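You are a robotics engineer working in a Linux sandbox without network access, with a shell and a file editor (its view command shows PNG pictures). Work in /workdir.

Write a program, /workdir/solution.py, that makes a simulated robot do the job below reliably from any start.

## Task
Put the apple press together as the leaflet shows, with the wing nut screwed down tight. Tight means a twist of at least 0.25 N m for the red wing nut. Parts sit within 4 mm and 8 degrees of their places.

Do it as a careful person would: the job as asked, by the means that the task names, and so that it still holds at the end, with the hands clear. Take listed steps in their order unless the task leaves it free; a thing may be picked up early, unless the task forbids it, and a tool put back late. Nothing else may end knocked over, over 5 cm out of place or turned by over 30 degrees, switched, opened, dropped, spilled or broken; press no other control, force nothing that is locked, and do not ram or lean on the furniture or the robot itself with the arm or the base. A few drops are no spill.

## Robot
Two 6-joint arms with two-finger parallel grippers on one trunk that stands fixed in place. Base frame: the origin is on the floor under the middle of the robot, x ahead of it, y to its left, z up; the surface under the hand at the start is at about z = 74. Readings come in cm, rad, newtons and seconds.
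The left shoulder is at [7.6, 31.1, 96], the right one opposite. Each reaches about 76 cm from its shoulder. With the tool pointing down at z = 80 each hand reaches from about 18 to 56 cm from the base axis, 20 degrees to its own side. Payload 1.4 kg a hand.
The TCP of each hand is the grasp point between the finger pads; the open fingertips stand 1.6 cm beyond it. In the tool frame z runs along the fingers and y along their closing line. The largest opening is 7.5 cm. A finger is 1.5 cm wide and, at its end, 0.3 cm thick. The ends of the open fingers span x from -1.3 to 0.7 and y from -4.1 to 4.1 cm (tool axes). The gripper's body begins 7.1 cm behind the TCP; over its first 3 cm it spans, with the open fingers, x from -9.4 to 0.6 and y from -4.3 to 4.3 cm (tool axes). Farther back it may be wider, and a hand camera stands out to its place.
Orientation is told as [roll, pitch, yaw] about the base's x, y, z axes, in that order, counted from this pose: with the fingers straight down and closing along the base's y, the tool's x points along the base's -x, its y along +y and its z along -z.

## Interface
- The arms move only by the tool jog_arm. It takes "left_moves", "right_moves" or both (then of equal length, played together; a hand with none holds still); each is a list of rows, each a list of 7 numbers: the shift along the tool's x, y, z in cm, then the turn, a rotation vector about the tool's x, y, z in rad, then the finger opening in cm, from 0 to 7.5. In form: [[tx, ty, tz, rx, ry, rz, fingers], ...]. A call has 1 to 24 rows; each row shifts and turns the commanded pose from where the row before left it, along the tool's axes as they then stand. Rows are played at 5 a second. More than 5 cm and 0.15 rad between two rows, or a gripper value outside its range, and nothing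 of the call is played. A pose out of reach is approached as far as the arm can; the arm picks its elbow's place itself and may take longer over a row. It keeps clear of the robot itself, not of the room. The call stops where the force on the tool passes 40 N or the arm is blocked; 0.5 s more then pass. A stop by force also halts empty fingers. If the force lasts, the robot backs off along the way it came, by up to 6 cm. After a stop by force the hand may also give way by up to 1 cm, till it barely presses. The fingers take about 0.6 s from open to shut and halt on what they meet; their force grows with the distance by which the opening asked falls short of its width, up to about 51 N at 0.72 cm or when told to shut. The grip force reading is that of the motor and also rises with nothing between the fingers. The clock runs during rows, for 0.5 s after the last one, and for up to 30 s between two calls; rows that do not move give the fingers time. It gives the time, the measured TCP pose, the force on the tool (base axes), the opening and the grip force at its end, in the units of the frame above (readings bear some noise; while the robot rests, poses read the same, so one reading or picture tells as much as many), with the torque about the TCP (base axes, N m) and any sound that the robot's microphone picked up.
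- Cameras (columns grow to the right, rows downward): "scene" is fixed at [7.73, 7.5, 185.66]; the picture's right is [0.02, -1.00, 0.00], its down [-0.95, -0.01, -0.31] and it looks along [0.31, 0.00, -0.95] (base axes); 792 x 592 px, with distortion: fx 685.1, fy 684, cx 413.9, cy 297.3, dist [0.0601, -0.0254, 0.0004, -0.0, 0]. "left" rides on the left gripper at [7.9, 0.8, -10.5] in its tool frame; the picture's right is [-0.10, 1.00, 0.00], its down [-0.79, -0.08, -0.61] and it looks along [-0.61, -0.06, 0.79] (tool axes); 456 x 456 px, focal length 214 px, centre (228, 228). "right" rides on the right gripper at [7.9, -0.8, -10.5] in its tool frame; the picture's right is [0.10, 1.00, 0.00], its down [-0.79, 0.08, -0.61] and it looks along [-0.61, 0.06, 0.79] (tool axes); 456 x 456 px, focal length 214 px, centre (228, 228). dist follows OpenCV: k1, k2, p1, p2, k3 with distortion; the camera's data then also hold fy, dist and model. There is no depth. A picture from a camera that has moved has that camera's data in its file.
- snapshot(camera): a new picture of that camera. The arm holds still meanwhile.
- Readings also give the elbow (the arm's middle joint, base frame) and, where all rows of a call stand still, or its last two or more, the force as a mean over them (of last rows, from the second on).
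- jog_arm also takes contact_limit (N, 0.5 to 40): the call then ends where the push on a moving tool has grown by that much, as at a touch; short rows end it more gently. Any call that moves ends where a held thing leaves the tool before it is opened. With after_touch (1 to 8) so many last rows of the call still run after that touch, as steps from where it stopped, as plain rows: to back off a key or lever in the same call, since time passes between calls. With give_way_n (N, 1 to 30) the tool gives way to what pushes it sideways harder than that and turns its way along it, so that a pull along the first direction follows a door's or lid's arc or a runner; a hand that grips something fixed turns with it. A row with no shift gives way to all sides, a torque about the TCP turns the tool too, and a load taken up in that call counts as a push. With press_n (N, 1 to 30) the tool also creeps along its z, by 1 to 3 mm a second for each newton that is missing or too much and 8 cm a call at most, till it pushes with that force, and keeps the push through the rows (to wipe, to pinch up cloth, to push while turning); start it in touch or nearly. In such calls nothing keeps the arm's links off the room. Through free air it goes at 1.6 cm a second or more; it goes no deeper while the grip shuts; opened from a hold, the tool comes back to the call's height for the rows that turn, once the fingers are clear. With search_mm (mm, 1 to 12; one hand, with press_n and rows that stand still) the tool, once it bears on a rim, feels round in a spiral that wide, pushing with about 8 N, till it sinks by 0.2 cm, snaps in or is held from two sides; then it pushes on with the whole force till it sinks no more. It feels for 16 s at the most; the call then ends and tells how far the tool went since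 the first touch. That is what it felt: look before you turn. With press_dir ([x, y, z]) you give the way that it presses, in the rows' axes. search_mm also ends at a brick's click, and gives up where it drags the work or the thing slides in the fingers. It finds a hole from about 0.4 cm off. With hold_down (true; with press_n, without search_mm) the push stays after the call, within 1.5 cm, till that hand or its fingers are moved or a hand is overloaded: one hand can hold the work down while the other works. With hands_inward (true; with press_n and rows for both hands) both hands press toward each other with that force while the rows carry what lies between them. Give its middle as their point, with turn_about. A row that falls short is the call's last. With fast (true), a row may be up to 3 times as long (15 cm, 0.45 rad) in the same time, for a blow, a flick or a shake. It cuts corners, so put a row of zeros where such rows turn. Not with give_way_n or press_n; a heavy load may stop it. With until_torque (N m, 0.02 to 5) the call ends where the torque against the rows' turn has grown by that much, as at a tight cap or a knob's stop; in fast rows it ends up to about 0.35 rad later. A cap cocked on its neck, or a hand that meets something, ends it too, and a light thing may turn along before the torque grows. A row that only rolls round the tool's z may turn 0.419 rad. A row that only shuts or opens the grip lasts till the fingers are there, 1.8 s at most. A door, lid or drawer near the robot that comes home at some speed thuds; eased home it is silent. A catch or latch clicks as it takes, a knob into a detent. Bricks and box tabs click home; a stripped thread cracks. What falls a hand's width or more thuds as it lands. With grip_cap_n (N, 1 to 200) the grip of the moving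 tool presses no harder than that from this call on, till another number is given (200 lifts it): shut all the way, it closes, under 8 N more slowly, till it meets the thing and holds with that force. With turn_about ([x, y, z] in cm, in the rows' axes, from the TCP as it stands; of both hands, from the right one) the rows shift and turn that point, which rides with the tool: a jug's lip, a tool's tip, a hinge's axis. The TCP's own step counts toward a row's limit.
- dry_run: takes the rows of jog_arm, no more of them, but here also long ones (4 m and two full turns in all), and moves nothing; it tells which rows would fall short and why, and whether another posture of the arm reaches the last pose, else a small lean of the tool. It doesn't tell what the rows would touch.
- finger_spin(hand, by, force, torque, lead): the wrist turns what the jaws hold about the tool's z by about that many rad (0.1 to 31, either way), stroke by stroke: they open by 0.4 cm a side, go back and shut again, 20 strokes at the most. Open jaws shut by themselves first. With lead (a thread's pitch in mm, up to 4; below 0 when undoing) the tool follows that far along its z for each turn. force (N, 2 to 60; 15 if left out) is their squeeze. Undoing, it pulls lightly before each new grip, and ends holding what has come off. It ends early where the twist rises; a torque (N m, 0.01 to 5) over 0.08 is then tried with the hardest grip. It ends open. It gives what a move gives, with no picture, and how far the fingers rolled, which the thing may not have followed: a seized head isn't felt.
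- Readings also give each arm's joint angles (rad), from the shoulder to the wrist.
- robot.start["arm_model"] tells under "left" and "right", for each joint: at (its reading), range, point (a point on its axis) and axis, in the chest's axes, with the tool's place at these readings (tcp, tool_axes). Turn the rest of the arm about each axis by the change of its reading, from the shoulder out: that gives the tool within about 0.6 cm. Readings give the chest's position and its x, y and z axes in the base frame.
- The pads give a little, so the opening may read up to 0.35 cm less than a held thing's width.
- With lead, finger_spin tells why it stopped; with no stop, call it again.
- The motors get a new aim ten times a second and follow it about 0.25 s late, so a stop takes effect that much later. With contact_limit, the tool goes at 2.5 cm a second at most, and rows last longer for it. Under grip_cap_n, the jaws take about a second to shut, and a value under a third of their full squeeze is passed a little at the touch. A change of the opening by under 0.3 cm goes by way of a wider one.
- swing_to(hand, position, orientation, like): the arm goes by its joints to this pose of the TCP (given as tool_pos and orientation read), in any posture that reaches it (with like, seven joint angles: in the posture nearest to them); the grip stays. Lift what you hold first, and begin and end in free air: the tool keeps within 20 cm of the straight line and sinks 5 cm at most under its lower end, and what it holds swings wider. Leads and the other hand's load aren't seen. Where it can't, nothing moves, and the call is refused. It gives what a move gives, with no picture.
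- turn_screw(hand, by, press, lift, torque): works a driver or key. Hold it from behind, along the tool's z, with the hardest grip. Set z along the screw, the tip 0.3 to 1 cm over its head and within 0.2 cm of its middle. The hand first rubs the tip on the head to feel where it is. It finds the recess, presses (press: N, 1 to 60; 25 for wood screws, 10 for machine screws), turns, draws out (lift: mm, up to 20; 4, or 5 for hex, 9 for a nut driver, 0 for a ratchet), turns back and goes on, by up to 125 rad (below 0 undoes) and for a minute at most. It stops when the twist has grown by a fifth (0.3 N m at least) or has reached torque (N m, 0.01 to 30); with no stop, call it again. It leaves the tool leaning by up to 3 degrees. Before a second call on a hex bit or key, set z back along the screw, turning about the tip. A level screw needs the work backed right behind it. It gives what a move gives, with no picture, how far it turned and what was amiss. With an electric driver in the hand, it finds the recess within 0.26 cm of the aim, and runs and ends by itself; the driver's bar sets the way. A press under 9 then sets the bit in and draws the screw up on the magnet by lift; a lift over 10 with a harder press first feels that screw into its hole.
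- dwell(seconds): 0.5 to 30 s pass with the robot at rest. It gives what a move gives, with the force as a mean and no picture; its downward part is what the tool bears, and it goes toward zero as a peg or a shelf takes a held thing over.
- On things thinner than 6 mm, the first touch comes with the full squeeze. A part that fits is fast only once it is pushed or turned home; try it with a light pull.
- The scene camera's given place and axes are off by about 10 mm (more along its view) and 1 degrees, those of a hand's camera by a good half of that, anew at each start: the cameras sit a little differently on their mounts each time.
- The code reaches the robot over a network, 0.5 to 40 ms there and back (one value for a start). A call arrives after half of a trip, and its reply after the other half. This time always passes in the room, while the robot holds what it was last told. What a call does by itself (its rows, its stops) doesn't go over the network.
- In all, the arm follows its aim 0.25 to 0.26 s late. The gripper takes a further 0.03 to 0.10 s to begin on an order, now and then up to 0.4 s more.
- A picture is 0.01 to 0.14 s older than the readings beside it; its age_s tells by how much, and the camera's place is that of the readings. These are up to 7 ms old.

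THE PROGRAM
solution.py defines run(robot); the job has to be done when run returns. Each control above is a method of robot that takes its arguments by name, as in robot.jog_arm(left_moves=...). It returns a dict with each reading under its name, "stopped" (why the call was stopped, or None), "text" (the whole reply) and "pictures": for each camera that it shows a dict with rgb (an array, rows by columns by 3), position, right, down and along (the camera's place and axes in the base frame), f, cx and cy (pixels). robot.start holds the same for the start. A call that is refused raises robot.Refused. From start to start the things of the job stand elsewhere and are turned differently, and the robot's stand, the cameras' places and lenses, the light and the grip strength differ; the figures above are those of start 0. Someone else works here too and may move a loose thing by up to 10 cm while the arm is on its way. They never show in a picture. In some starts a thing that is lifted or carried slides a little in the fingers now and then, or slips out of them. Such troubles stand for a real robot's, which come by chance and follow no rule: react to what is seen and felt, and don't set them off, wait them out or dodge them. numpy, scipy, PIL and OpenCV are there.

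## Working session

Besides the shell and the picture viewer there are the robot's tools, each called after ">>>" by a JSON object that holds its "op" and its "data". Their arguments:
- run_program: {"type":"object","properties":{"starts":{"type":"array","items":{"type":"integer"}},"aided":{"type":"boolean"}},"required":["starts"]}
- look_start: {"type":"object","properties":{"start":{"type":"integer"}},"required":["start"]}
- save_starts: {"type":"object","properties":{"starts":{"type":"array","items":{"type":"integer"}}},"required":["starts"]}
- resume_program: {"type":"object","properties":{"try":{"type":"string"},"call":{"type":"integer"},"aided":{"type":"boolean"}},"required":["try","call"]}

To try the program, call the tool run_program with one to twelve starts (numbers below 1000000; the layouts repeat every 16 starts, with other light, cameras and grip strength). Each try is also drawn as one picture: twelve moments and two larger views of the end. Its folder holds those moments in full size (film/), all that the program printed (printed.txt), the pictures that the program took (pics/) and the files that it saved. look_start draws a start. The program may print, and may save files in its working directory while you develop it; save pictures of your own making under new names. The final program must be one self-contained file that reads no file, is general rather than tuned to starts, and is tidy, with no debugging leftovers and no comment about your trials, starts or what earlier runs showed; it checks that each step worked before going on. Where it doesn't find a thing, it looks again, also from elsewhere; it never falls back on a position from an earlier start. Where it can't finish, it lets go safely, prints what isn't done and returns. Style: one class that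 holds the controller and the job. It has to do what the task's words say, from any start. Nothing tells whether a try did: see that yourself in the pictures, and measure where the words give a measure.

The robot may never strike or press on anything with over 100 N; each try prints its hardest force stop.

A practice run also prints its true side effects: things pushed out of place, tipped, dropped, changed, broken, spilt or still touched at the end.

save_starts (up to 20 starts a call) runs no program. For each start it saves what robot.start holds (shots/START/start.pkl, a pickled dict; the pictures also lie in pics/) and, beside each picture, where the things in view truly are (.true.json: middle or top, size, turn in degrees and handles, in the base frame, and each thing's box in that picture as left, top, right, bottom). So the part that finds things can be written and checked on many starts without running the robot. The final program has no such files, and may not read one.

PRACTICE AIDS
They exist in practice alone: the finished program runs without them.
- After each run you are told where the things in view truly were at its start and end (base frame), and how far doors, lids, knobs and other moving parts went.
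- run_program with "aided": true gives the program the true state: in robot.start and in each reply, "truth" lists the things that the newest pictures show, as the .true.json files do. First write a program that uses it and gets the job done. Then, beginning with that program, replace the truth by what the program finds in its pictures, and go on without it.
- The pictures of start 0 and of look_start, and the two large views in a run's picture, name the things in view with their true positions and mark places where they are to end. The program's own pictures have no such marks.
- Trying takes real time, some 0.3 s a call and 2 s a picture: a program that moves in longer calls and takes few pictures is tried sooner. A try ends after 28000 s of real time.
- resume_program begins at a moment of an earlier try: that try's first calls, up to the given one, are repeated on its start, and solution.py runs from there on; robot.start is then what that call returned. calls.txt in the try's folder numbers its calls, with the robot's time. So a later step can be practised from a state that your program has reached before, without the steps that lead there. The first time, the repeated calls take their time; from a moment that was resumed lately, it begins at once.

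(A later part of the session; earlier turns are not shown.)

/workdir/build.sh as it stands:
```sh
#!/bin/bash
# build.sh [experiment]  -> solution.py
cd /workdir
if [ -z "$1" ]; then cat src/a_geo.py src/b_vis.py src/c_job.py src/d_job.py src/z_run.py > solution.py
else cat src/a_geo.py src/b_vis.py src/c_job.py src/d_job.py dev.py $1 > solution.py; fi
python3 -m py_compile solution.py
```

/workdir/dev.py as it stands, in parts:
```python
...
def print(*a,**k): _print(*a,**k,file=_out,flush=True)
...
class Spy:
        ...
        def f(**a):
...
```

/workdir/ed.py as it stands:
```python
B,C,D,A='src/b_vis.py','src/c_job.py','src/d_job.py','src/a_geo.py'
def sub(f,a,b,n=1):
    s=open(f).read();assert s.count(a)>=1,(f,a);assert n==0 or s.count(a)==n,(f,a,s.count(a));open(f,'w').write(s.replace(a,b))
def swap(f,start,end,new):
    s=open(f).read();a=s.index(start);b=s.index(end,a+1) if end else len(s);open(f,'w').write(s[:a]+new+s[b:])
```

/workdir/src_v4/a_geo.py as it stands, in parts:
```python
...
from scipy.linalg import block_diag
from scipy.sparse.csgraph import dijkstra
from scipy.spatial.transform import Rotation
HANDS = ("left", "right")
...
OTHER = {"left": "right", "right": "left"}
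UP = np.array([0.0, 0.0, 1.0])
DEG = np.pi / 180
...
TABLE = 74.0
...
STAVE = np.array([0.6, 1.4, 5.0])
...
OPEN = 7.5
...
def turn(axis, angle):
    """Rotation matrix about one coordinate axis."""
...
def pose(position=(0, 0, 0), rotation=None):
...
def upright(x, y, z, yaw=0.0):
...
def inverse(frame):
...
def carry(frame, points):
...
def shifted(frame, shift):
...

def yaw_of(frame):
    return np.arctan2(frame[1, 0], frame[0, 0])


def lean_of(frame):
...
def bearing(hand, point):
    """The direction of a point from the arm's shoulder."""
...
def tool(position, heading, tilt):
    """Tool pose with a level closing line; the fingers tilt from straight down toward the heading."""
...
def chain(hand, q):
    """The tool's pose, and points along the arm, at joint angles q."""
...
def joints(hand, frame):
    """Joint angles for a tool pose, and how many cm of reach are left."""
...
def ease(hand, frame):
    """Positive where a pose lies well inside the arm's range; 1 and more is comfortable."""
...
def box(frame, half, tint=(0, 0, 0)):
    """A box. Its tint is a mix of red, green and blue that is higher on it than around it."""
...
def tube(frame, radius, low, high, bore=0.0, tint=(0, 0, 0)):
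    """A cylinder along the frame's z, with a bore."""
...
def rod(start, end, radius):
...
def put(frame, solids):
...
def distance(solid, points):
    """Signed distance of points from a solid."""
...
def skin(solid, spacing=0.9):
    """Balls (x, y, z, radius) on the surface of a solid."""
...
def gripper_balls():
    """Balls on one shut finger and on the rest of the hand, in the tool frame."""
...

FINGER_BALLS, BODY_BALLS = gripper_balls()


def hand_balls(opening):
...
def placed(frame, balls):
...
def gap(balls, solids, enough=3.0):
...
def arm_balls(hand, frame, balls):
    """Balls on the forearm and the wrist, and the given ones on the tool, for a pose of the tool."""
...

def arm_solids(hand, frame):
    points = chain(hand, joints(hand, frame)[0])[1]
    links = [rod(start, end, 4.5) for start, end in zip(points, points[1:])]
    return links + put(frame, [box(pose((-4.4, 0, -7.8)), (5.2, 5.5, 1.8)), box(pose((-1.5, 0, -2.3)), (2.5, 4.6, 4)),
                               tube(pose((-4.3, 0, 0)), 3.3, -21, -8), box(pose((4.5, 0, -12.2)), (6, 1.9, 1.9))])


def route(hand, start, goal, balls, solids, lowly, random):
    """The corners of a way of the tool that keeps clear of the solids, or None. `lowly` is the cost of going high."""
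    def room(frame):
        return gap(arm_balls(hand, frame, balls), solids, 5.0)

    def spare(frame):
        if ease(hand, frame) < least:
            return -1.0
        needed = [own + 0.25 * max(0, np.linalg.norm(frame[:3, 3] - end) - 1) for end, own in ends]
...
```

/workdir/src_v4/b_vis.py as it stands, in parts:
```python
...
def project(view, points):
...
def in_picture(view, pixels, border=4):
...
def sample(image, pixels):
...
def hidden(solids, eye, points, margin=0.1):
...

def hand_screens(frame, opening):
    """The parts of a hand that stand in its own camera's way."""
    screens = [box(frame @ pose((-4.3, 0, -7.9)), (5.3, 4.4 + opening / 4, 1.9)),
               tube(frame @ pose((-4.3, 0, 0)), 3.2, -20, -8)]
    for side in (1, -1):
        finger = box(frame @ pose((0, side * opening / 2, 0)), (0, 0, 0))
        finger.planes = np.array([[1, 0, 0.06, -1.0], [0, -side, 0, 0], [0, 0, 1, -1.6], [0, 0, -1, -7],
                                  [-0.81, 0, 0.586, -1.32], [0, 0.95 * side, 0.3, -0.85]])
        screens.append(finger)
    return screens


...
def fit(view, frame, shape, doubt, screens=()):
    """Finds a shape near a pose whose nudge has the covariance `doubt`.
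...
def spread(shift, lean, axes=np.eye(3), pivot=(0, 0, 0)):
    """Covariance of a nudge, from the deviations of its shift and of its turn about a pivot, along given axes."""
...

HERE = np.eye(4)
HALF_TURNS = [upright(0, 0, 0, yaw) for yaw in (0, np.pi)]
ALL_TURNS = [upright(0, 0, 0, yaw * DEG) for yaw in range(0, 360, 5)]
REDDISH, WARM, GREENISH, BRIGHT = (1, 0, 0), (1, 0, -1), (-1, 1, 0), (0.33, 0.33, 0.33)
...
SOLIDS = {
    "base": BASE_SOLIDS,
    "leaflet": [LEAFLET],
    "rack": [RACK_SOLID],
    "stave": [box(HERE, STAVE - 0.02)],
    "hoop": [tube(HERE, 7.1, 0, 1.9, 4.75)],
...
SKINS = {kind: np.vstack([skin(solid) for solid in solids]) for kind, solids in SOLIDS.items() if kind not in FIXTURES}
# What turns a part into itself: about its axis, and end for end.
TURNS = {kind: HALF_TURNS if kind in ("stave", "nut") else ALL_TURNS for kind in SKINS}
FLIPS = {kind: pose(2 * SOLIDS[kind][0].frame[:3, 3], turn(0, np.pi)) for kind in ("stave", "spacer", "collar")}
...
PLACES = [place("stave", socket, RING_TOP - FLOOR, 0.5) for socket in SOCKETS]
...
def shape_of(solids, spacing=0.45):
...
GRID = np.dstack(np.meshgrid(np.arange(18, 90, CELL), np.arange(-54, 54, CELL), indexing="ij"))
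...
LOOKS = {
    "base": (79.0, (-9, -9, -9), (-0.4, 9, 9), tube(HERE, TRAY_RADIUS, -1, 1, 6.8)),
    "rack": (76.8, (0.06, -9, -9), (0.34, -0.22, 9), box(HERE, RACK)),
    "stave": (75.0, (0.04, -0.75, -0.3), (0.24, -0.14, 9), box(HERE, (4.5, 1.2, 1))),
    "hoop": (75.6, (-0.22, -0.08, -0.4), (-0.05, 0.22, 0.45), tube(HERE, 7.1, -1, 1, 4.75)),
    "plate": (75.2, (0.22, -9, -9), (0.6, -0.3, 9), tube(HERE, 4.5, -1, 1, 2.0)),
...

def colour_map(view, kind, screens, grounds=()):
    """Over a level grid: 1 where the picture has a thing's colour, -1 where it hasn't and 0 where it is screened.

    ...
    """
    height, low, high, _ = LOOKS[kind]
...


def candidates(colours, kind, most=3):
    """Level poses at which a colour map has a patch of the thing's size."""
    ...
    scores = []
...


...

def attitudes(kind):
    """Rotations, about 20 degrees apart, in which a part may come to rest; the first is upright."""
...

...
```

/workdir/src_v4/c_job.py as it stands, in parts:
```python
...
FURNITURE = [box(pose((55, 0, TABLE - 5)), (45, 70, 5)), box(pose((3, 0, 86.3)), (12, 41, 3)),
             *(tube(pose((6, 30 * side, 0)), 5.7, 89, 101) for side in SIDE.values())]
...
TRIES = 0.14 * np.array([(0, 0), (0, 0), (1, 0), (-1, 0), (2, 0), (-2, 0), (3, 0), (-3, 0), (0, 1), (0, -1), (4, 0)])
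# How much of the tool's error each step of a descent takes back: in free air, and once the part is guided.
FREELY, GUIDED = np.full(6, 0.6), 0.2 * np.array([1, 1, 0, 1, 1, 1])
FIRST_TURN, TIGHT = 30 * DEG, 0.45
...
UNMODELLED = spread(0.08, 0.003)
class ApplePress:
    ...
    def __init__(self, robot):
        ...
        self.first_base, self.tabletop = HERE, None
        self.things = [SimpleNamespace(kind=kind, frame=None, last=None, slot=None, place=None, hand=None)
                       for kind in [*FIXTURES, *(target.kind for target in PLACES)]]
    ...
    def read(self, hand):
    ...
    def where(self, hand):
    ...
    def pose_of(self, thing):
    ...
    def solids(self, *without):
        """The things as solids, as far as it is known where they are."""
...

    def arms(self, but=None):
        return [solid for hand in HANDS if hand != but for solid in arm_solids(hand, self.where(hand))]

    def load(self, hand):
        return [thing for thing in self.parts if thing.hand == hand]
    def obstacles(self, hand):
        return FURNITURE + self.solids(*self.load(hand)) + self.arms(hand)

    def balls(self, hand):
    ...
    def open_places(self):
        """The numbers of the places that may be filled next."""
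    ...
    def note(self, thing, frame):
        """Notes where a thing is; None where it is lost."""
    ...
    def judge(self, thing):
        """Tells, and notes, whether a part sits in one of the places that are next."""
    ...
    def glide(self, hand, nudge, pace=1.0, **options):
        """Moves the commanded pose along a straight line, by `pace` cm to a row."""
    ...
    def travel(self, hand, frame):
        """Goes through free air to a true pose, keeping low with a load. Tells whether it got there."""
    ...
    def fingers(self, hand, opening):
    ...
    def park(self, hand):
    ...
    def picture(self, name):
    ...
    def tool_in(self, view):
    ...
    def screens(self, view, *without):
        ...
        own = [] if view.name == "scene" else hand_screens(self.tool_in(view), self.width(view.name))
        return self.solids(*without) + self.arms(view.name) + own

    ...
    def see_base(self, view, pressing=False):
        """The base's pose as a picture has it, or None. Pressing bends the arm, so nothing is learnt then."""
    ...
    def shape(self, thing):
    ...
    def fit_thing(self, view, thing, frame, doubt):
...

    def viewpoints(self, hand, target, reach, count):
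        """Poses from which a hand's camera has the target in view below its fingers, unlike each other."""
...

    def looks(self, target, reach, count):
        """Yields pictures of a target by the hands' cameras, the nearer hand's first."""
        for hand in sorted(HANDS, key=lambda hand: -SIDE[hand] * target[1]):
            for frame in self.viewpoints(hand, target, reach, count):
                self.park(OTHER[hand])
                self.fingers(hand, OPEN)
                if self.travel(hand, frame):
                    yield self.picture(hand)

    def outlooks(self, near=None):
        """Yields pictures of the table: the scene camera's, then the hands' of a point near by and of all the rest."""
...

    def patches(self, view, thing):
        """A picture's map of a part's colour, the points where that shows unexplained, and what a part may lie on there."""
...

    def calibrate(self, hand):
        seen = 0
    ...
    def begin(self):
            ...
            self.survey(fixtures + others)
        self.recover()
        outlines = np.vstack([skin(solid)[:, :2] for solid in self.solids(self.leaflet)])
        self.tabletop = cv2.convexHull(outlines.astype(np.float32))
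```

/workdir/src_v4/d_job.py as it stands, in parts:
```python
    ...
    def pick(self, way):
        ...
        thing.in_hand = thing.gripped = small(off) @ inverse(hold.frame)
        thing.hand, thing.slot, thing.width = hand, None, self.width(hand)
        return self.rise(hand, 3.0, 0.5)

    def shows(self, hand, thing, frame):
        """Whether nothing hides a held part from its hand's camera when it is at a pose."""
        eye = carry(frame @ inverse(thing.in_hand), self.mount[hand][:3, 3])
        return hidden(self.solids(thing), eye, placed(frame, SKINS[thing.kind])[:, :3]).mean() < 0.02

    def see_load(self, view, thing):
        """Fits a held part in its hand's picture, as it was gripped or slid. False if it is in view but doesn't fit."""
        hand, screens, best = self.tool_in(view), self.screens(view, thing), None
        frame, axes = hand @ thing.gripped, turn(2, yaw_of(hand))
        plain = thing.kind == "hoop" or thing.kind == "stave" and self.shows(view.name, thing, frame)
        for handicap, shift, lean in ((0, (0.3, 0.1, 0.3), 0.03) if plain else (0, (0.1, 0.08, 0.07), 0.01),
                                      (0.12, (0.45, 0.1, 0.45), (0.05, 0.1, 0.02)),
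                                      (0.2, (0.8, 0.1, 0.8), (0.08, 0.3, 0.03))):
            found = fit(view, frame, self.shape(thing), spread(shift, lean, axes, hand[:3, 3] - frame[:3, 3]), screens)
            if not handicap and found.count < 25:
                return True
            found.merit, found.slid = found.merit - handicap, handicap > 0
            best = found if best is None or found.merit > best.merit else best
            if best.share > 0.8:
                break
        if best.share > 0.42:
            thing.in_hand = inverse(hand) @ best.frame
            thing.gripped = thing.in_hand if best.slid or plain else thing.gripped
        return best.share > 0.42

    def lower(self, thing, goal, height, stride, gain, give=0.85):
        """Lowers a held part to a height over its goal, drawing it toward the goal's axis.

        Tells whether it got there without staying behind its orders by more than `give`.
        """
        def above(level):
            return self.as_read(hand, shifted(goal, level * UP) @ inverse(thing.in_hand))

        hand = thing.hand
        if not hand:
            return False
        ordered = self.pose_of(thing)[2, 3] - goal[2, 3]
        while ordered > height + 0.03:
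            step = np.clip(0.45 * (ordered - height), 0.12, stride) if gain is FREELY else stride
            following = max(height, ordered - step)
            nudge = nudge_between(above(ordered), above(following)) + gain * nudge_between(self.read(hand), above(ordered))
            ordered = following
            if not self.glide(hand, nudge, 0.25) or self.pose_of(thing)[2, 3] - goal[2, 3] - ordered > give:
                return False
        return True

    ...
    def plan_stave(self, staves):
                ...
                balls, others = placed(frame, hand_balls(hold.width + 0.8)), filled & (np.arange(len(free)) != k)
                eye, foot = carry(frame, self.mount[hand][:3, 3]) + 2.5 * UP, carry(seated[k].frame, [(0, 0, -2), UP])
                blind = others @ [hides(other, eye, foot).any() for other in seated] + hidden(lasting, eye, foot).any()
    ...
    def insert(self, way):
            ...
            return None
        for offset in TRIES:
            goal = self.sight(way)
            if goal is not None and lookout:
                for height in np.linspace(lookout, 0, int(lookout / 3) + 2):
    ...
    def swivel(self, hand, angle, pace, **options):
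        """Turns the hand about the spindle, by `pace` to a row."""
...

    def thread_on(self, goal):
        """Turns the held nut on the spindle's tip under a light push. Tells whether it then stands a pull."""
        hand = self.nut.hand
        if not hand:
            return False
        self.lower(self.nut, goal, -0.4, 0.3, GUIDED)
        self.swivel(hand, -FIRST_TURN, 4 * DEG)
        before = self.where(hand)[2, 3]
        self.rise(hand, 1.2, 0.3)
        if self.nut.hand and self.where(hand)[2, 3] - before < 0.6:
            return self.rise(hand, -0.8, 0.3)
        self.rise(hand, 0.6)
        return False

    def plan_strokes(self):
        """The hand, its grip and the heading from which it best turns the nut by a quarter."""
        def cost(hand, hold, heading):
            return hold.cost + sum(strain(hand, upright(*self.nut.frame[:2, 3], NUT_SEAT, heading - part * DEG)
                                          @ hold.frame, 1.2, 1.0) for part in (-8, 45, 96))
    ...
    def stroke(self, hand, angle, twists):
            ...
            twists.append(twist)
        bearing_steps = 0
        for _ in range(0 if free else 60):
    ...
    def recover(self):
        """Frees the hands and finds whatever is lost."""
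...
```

```bash
cd /workdir && cat > e.py <<'E'
from ed import *
# ---- geometry
swap(A,'def arm_solids(hand, frame):','def route(','''def arm_solids(hand, frame):
    """An arm without its fingers."""
    points = chain(hand, joints(hand, frame)[0])[1]
    links = [rod(start, end, 4.5) for start, end in zip(points, points[1:])]
    return links + put(frame, [box(pose((-4.4, 0, -7.8)), (5.2, 5.5, 1.8)), tube(pose((-4.3, 0, 0)), 3.3, -21, -8),
                               box(pose((4.5, 0, -12.2)), (6, 1.9, 1.9))])


''')
sub(A,'FINGER_BALLS, BODY_BALLS = gripper_balls()\n','FINGER_BALLS, BODY_BALLS = gripper_balls()\nFINGERS = box(pose((-1.5, 0, -2.3)), (2.5, 4.6, 4))\n')
sub(A,'def yaw_of(frame):','''def unit(vectors):
    return vectors / (np.linalg.norm(vectors, axis=-1, keepdims=True) + 1e-9)


def yaw_of(frame):''')
sub(A,'from scipy.sparse','from scipy.ndimage import uniform_filter\nfrom scipy.sparse')
# ---- pictures
sub(B,'def hand_screens(frame, opening):','''def shown(view, points, screens):
    """Which points lie in a picture with nothing in front of them."""
    eye = view.frame[:3, 3]
    seen = in_picture(view, project(view, points)) & ((points - eye) @ view.frame[:3, 2] > 1)
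    seen[seen] = ~hidden(screens, eye, points[seen], 0.2)
    return seen


def hand_screens(frame, opening):''')
sub(B,'"""The parts of a hand that stand in its own camera\'s way."""','"""A hand\'s body and fingers, as they stand in a camera\'s way."""')
sub(B,'"stave": (75.0, (0.04, -0.75, -0.3), (0.24, -0.14, 9), box(HERE, (4.5, 1.2, 1))),','"stave": (79.0, (0.02, -1.3, -0.8), (0.3, -0.11, 9), box(HERE, STAVE)),')
swap(B,'def colour_map(','def candidates(','''def colour_match(view, kind, screens):
    """For each pixel, from 1 where it has a thing's colour to -1 where it hasn't.

    Colours are logs of red/green, blue/green and green, counted from the bare table's.
    """
    _, low, high, _ = LOOKS[kind]
    logs = np.log(cv2.GaussianBlur(view.rgb, (0, 0), 0.6) + 6)
    colours = logs[..., [0, 2, 1]] - logs[..., [1, 1, 1]] * np.float32([1, 1, 0])
    table = np.array(list(product(range(26, 71), range(-44, 45), [TABLE + 0.5])))
    bare = sample(colours, project(view, table)[None])[0][shown(view, table, screens)]
    bare = bare[(np.abs(bare[:, 0]) < 0.4) & (bare[:, 2] > 3.5)]
    if not len(bare):
        return 0 * logs[..., 0]
    colours -= np.median(bare, 0)
    return np.clip((np.minimum(colours - low, high - colours) / [0.03, 0.08, 0.15]).min(2), -1, 1).astype(np.float32)


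def colour_map(view, kind, screens):
    """Over a level grid: 1 where the picture has a thing's colour, -1 where it hasn't and 0 where it is screened."""
    points = np.dstack([GRID, np.full(GRID.shape[:2], LOOKS[kind][0])])
    match = sample(colour_match(view, kind, screens), project(view, points))
    return (shown(view, points, screens) * np.sign(match)).astype(np.float32)


''')
swap(B,'def attitudes(kind):',None,'''# ---------------------------------------------------------------- finding a part that has fallen

VOXEL, CORNER, VOXELS = 0.5, np.array([20, -54, TABLE - 0.75]), (132, 216, 44)
RESTING = np.array([turn(axis, angle * np.pi / 2) for axis, angle in ((0, 0), (0, 0), (0, 1), (1, 1), (0, 2))])


def new_tally(solids):
    """A count, over the space on and around the solids, of how far pictures speak for a part's being there."""
    points = CORNER + VOXEL * np.indices(VOXELS).reshape(3, -1).T
    free = np.min([distance(solid, points) for solid in solids], 0)
    near = (free > 0) & (free < 7)
    return SimpleNamespace(points=points[near], near=near, support=free[near] < 2.5,
                           votes=np.where(near, 0, np.where(free < -0.2, -4, 0)).astype(np.float32))


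def vote(tally, view, kind, screens, alike, tabletop):
    """Counts a picture in. The part's colour counts little in front of things that are alike, or off the table."""
    seen = shown(view, tally.points, screens)
    points, eye = tally.points[seen], view.frame[:3, 3]
    pixels = np.rint(project(view, points)).astype(int)
    votes = colour_match(view, kind, screens)[pixels[:, 1], pixels[:, 0]]
    rays = points[votes > 0] - eye
    ends = eye + rays * (TABLE - eye[2]) / np.minimum(rays[:, 2:], -1e-3)
    beyond = np.array([cv2.pointPolygonTest(tabletop, end, True) < -12 for end in ends[:, :2].tolist()], bool)
    votes[votes > 0] *= np.where(beyond | hidden(alike, eye, ends, 0.3), 0.3, 1)
    tally.votes[np.flatnonzero(tally.near)[seen]] += np.where(votes > 0, votes, 1.5 * votes)


def likeliest(tally, centre, reach, tried=()):
    """The best-voted point that could bear a part, within reach of a centre and away from those tried, and its votes."""
    votes = uniform_filter(tally.votes.clip(-0.5, 2).reshape(VOXELS), 3).ravel()[tally.near]
    away = np.linalg.norm((tally.points - centre)[:, :2], axis=1)
    wanted = tally.support & (away < reach)
    for spot in tried:
        wanted &= np.linalg.norm(tally.points - spot, axis=1) > 4
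    votes = np.where(wanted, votes / (1 + (away / 30) ** 2), -np.inf)
    return tally.points[votes.argmax()], votes.max()


def votes_for(tally, kind, rotations, positions):
    """The mean vote over the body of a part, for each of many poses."""
    points = positions[..., None, :] + BODIES[kind] @ np.swapaxes(rotations, -1, -2)
    cells = np.rint((points - CORNER) / VOXEL).astype(int)
    return tally.votes[np.ravel_multi_index(np.moveaxis(cells, -1, 0), VOXELS, "clip")].clip(-3, 3).mean(-1)


def guesses(tally, kind, spot, random, most=10):
    """Poses near a spot, unlike each other, in which a part lies low and best fills the well-voted space."""
    def merit(rotations, positions):
        return votes_for(tally, kind, rotations, positions) - 0.05 * (positions + rotations @ body.mean(0))[..., 2]

    body, count = BODIES[kind], 12000
    weights = tally.votes[tally.near].clip(1e-3, 3) ** 3 * (np.linalg.norm(tally.points - spot, axis=1) < 4)
    loose = np.arange(count) % 2 == 0
    rotations = Rotation.from_rotvec(random.uniform(0, 2 * np.pi, (count, 1)) * UP).as_matrix() @ random.choice(RESTING, count)
    rotations[loose] = Rotation.from_quat(random.standard_normal((loose.sum(), 4))).as_matrix()
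    positions = random.choice(tally.points, count, p=weights / weights.sum(dtype=float))
    positions = positions - np.einsum("nij,nj->ni", rotations, random.choice(body, count))
    merits = merit(rotations, positions)
    for keep, width in ((400, 1.0), (200, 0.7), (120, 0.5), (120, 0.3)):
        best = np.concatenate([np.argsort(np.where(loose == sort, -merits, np.inf))[:keep // 2] for sort in (False, True)])
        nudges = width * random.standard_normal((keep, 30, 6)) * (np.arange(30) > 0)[:, None]
        nudges[~loose[best], :, 3:5] = 0
        turns = Rotation.from_rotvec(0.2 * nudges[..., 3:].reshape(-1, 3)).as_matrix().reshape(keep, 30, 3, 3)
        rotations, positions, loose = turns @ rotations[best, None], positions[best, None] + 0.6 * nudges[..., :3], loose[best]
        merits = merit(rotations, positions)
        rotations, positions, merits = (values[np.arange(keep), merits.argmax(1)] for values in (rotations, positions, merits))
    found = []
    for k in np.argsort(0.15 * loose - merits):
        frame = pose(positions[k], rotations[k])
        if all(np.min([distance(solid, carry(frame, body)) for solid in put(other, SOLIDS[kind])], 0).max() > 0.35
               for other in found):
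            found.append(frame)
    return found[:most]
''')
sub(B,'# What turns a part into itself','''BODIES = {kind: inner_points(SOLIDS[kind]) for kind in SKINS}
# What turns a part into itself''')
sub(B,'HERE = np.eye(4)\n','''def inner_points(solids, count=80):
    points = np.random.default_rng(0).uniform(-7.5, 7.5, (100000, 3))
    return points[np.min([distance(solid, points) for solid in solids], 0) < -0.15][:count]


HERE = np.eye(4)
''')
# ---- job: seeing
swap(C,'    def arms(self, but=None):','    def load(self','''    def arm(self, hand):
        """An arm as it stands in a camera's way."""
        return arm_solids(hand, self.where(hand)) + hand_screens(self.where(hand), self.width(hand))

''')
sub(C,'''        return FURNITURE + self.solids(*self.load(hand)) + self.arms(hand)
''','''        other = self.where(OTHER[hand])
        return FURNITURE + self.solids(*self.load(hand)) + arm_solids(OTHER[hand], other) + put(other, [FINGERS])
''')
sub(C,"return self.solids(*without) + self.arms(view.name) + own","return self.solids(*without) + own + [solid for hand in HANDS if hand != view.name for solid in self.arm(hand)]")
swap(C,'    def viewpoints(self','    def looks(self','''    def eye(self, hand, frame):
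        return carry(frame, self.mount[hand][:3, 3])

    def vantages(self, hand, target, reach):
        """Free poses from which a hand's camera has the target in view below its fingers."""
        obstacles, things, balls, found = self.obstacles(hand), FURNITURE + self.solids(), self.balls(hand), []
        for _ in range(1500):
            frame = tool((0, 0, 0), bearing(hand, target) + self.random.uniform(-1, 1), self.random.uniform(5, 55) * DEG)
            sight = (frame @ self.mount[hand])[:3, :3] @ [self.random.uniform(-0.2, 0.2), -0.36, 0.93]
            frame = shifted(frame, target - self.random.uniform(*reach) * sight - self.eye(hand, frame))
            if ease(hand, frame) > 0.6 and gap(arm_balls(hand, frame, balls), obstacles, 5) > 4 \\
                    and not hidden(things, self.eye(hand, frame), (target - 3 * sight)[None])[0]:
                found.append(frame)
            if len(found) == 40:
                break
        return found

    def viewpoints(self, hand, target, reach, count):
        """Some vantages with postures that are unlike each other."""
        found = self.vantages(hand, target, reach)
        postures = np.array([joints(hand, frame)[0] for frame in found]).reshape(-1, 6)
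        apart, chosen = np.linalg.norm(postures - postures.sum(0) / max(len(found), 1), axis=1), []
        for _ in range(min(count, len(found))):
            best = apart.argmax() if chosen else apart.argmin()
            chosen.append(found[best])
            fresh = np.linalg.norm(postures - postures[best], axis=1)
            apart = np.minimum(apart, fresh) if len(chosen) > 1 else fresh
        return chosen

''')
sub(C,'''            for frame in self.viewpoints(hand, target, reach, count):
                self.park(OTHER[hand])
                self.fingers(hand, OPEN)
                if self.travel(hand, frame):
''','''            self.park(OTHER[hand])
            self.fingers(hand, OPEN)
            for frame in self.viewpoints(hand, target, reach, count):
                self.park(OTHER[hand])
                if self.travel(hand, frame):
''')
swap(C,'    def patches(self','    def calibrate(self','''    def count_in(self, tally, view, thing):
        alike = self.solids(*([] if thing is self.hoop else [self.base, self.hoop]))
        view.screens = self.screens(view, thing)
        vote(tally, view, thing.kind, view.screens, alike, self.tabletop)

    def recognise(self, thing, tally, spot, views):
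        """The pose near a spot in which a part has its colour and fits the edges of two pictures or more, or None."""
        best, usual = (0.0, None), [self.base.frame @ PLACES[number].frame for number in self.open_places()
                                    if PLACES[number].kind == thing.kind] + [thing.taken]
        usual = [frame for frame in usual if frame is not None and distance(SOLIDS[thing.kind][0], carry(inverse(frame), [spot])) < 3]
        for frame in usual + guesses(tally, thing.kind, spot, self.random):
            doubt, fits = spread(0.45, 0.12), []
            for view in 2 * views[::-1]:
                found = fit(view, frame, self.shape(thing), doubt + UNMODELLED, view.screens)
                if found.count > 25:
                    frame, doubt = found.frame, 4 * found.doubt + spread(0.12, 0.01)
                fits.append(found)
                if found.count > 25 and found.share < 0.4:
                    break
            else:
                fits = [found for found in fits[len(views):] if found.count > 25 and found.share > 0.5]
                votes = votes_for(tally, thing.kind, frame[:3, :3], frame[:3, 3])
                merit = sum(found.merit for found in fits) + 0.1 * votes
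                best = (merit, frame) if len(fits) > 1 and votes > 0 and merit > best[0] else best
        return best[1]

    def inspect(self, thing, tally, spot):
        """Looks closely at a spot from several sides. Tells whether the part is there, and notes how it lies."""
        views = []
        for view in self.looks(spot, (18, 25), 3):
            self.count_in(tally, view, thing)
            views.append(view)
            nearest, votes = likeliest(tally, spot, 8)
            if votes < 0.15:
                break
            frame = self.recognise(thing, tally, nearest, views[-3:]) if len(views) > 1 else None
            if frame is not None:
                frame = frame @ FLIPS.get(thing.kind, HERE) if frame[2, 2] < 0 else frame
                level = upright(*frame[:3, 3], yaw_of(frame)) if lean_of(frame) < 0.1 else frame
                over = placed(level, SKINS[thing.kind])[:, 2].min() - TABLE
                self.note(thing, shifted(level, -over * UP) if over < 0.4 else frame)
                return True
        return False

    def hunt(self, thing):
        """Looks for a lost part, however it may lie: wherever the pictures agree on its colour, and where it last was."""
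        last = self.base.frame[:3, 3] if thing.last is None else thing.last
        tally, tried = new_tally(FURNITURE[:1] + self.solids()), []
        for view in self.outlooks(last):
            self.count_in(tally, view, thing)
            for _ in range(2):
                spot, votes = likeliest(tally, last, np.inf, tried)
                if votes > 0.3:
                    tried.append(spot)
                    if self.inspect(thing, tally, spot):
                        self.judge(thing)
                        return
        raise RuntimeError(f"a {thing.kind} is nowhere to be seen")

''')
sub(C,"last=None, slot=None, place=None, hand=None)","last=None, taken=None, slot=None, place=None, hand=None)")
sub(C,'''        self.recover()
        outlines = np.vstack([skin(solid)[:, :2] for solid in self.solids(self.leaflet)])
        self.tabletop = cv2.convexHull(outlines.astype(np.float32))
''','''        outlines = np.vstack([skin(solid)[:, :2] for solid in self.solids(self.leaflet)])
        self.tabletop = cv2.convexHull(outlines.astype(np.float32))
        self.recover()
''')
swap(C,'TRIES = ','# How much of','''TRIES = 0.14 * np.array([(0, 0), (0, 0), (0, 0), (1, 0), (-1, 0), (0, 0), (2, 0), (-2, 0), (0, 1), (0, -1), (3, 0), (-3, 0)])
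''')
# ---- job: handling
sub(D,"thing.hand, thing.slot, thing.width = hand, None, self.width(hand)\n","""thing.hand, thing.slot, thing.width, thing.taken = hand, None, self.width(hand), thing.frame
        thing.slid = thing.checked = False
""")
sub(D,"eye = carry(frame @ inverse(thing.in_hand), self.mount[hand][:3, 3])","eye = self.eye(hand, frame @ inverse(thing.in_hand))")
sub(D,"carry(frame, self.mount[hand][:3, 3]) + 2.5 * UP","self.eye(hand, frame) + 2.5 * UP")
swap(D,'    def see_load(self','    def lower(self','''    def see_load(self, view, thing):
        """Fits a held part in its hand's picture, as it was gripped or slid. False if it is in view but doesn't fit."""
        hand, screens, best = self.tool_in(view), self.screens(view, thing), None
        frame, axes = hand @ thing.gripped, turn(2, yaw_of(hand))
        plain = thing.kind == "hoop" or thing.kind == "stave" and not thing.checked and self.shows(view.name, thing, frame)
        for handicap, shift, lean in ((0, (0.3, 0.1, 0.3), 0.03) if plain else (0, (0.1, 0.08, 0.07), 0.01),
                                      (0.12, (0.45, 0.1, 0.45), (0.05, 0.1, 0.02)),
                                      (0.2, (0.8, 0.1, 0.8), (0.08, 0.3, 0.03))):
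            found = fit(view, frame, self.shape(thing), spread(shift, lean, axes, hand[:3, 3] - frame[:3, 3]), screens)
            if not handicap and found.count < 25:
                return True
            found.merit, found.slid = found.merit - handicap, handicap > 0
            best = found if best is None or found.merit > best.merit else best
            if best.share > (0.42 if thing.checked else 0.8):
                break
        if best.share > 0.42:
            thing.in_hand, thing.slid = inverse(hand) @ best.frame, best.slid
            thing.gripped = thing.in_hand if best.slid or plain else thing.gripped
        return best.share > 0.42

    def cross_check(self, thing):
        """Has the other hand's camera look at a held part from the side, as its own can hardly tell how far off it is."""
        def aspect(frame):
            eye = self.eye(other, frame)
            return (1 - hidden(screens, eye, points).mean()) * np.linalg.norm(np.cross(unit(middle - eye), ray))

        hand, other, held = self.where(thing.hand), OTHER[thing.hand], self.pose_of(thing)
        points, screens = placed(held, SKINS[thing.kind])[:, :3], self.solids(thing) + self.arm(thing.hand)
        middle = points.mean(0)
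        ray = unit(middle - self.eye(thing.hand, hand))
        across = unit(np.cross(UP, ray))
        doubt = spread((0.5, 0.05, 0.1), (0.01, 0.04, 0.01), np.c_[ray, across, np.cross(ray, across)], middle - held[:3, 3])
        self.fingers(other, OPEN)
        for frame in sorted(self.vantages(other, middle, (15, 23)), key=aspect, reverse=True)[:3]:
            if self.travel(other, frame):
                view = self.picture(other)
                self.see_base(view)
                found = self.fit_thing(view, thing, self.pose_of(thing), doubt)
                if found.good:
                    step = found.frame[:3, 3] - self.pose_of(thing)[:3, 3] + (found.frame - self.pose_of(thing))[:3, :3] @ carry(inverse(held), middle)
                    thing.in_hand = thing.gripped = inverse(self.where(thing.hand)) @ shifted(found.frame, (step @ ray) * ray - step)
                    thing.checked = True
                    break
        self.park(other)

''')
sub(D,'''        for offset in TRIES:
            goal = self.sight(way)
''','''        for count, offset in enumerate(TRIES):
            goal = self.sight(way)
            if goal is not None and (thing.slid or count % 3 == 2):
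                self.cross_check(thing)
                goal = self.sight(way)
''')
swap(D,'    def thread_on(self','    def plan_strokes(','''    def thread_on(self, goal):
        """Turns the held nut on the spindle's tip under a light push. Tells whether it then stands a light pull."""
        def lead():
            return (self.aim[hand] - self.read(hand))[2, 3]

        hand = self.nut.hand
        if not hand:
            return False
        free = lead()
        self.lower(self.nut, goal, -0.5, 0.3, GUIDED)
        self.swivel(hand, -FIRST_TURN, 4 * DEG)
        before = self.read(hand)[2, 3]
        while self.glide(hand, np.r_[0.25 * UP, 0, 0, 0], 0.3) and self.read(hand)[2, 3] < before + 0.7:
            if lead() > free + 0.7:
                return self.glide(hand, np.r_[-0.7 * UP, 0, 0, 0], 0.3)
        return False

''')
sub(D,'bearing_steps','firm',0)
E
python3 e.py && ./build.sh && cat > t21.py <<'E'
from ld import *
V=[views(r) for r in ['022_start1','022_start14','022_start15','022_start2','022_start6','022_start8','020_start10']]
def test(kind,solids):
    o=[]
    for W in V:
        for n,v in W.items():
            F=[f for f in v.fits if f['tag']=='see_load:'+kind]
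            if F:
                v.frame=F[0]['cam'];sh=shape_of(solids,.3);r=[fit(v,F[0]['prior'],sh,f['doubt'],f['screens']) for f in (F[0],F[-1] if len(F)<2 else F[1])]
                ray=unit(r[1].frame[:3,3]-v.frame[:3,3]);d=(r[1].frame-F[0]['prior'])[:3,3]
                o.append([r[0].share,r[1].share,10*d@ray,10*np.cross(ray,unit(np.cross(UP,ray)))@d]);break
    return np.array(o).T
R=(1,-1,0)
for lo in (0,.08,.16):
    print('nut',lo,*test('nut',[tube(HERE,1.25,lo,1.85,.6,R),*SOLIDS['nut'][1:]]))
for lo in (0,.08):
    print('spacer',lo,*test('spacer',[tube(HERE, 2.6, lo, 3.5-lo, 0.65, WARM)]))
    print('collar',lo,*test('collar',[tube(HERE, 1.8, lo, 1.2-lo, 0.65, (0,1,-1))]))
E
python3 t21.py
```

```text
nut 0 [0.66 0.74 0.64 0.55 0.47 0.62 0.71] [0.77 0.77 0.66 0.68 0.71 0.76 0.71] [ 3.04  0.21 -0.12  4.92  6.94  3.17 -1.14] [-0.57 -0.34 -0.81  0.53  0.67  0.72 -1.34]
nut 0.08 [0.63 0.72 0.61 0.62 0.59 0.67 0.7 ] [0.7  0.78 0.64 0.64 0.64 0.72 0.72] [-0.24 -0.57 -1.68  0.49  2.22 -0.65 -2.44] [-1.21 -0.59 -1.16  0.29  0.26  0.12 -1.71]
nut 0.16 [0.66 0.69 0.55 0.54 0.56 0.64 0.66] [0.67 0.74 0.61 0.63 0.63 0.63 0.74] [-3.29 -0.3  -1.87 -3.97 -0.03 -3.73 -3.47] [-1.82 -0.49 -1.23 -0.07 -0.74  0.01 -1.86]
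spacer 0 [0.74 0.71 0.59 0.76 0.88 0.77 0.79] [0.73 0.82 0.72 0.76 0.88 0.8  0.77] [2.23 2.3  1.55 1.07 0.74 2.94 1.56] [-0.29 -1.48 -0.02 -0.04  0.58  1.88  0.62]
collar 0 [0.5  0.82 0.57 0.81 0.47 0.74 0.82] [0.56 0.82 0.58 0.81 0.74 0.71 0.84] [-5.17 -0.1  -4.58  0.05  6.63 -5.56 -0.41] [ 0.17 -0.02 -0.64  0.08  0.58 -0.02 -0.75]
spacer 0.08 [0.53 0.73 0.58 0.61 0.47 0.58 0.69] [0.67 0.77 0.63 0.66 0.47 0.7  0.73] [-5.67 -1.72 -2.12 -3.   -0.88 -2.42 -1.57] [-0.83 -1.63 -0.16 -0.32  0.55  1.5   0.5 ]
collar 0.08 [0.63 0.69 0.49 0.65 0.54 0.66 0.66] [0.64 0.69 0.62 0.65 0.65 0.56 0.75] [-5.12  0.1  -6.25  0.27 -7.12 -4.44 -3.66] [-1.07  0.67 -0.48  0.84  0.43  0.13 -0.4 ]
```

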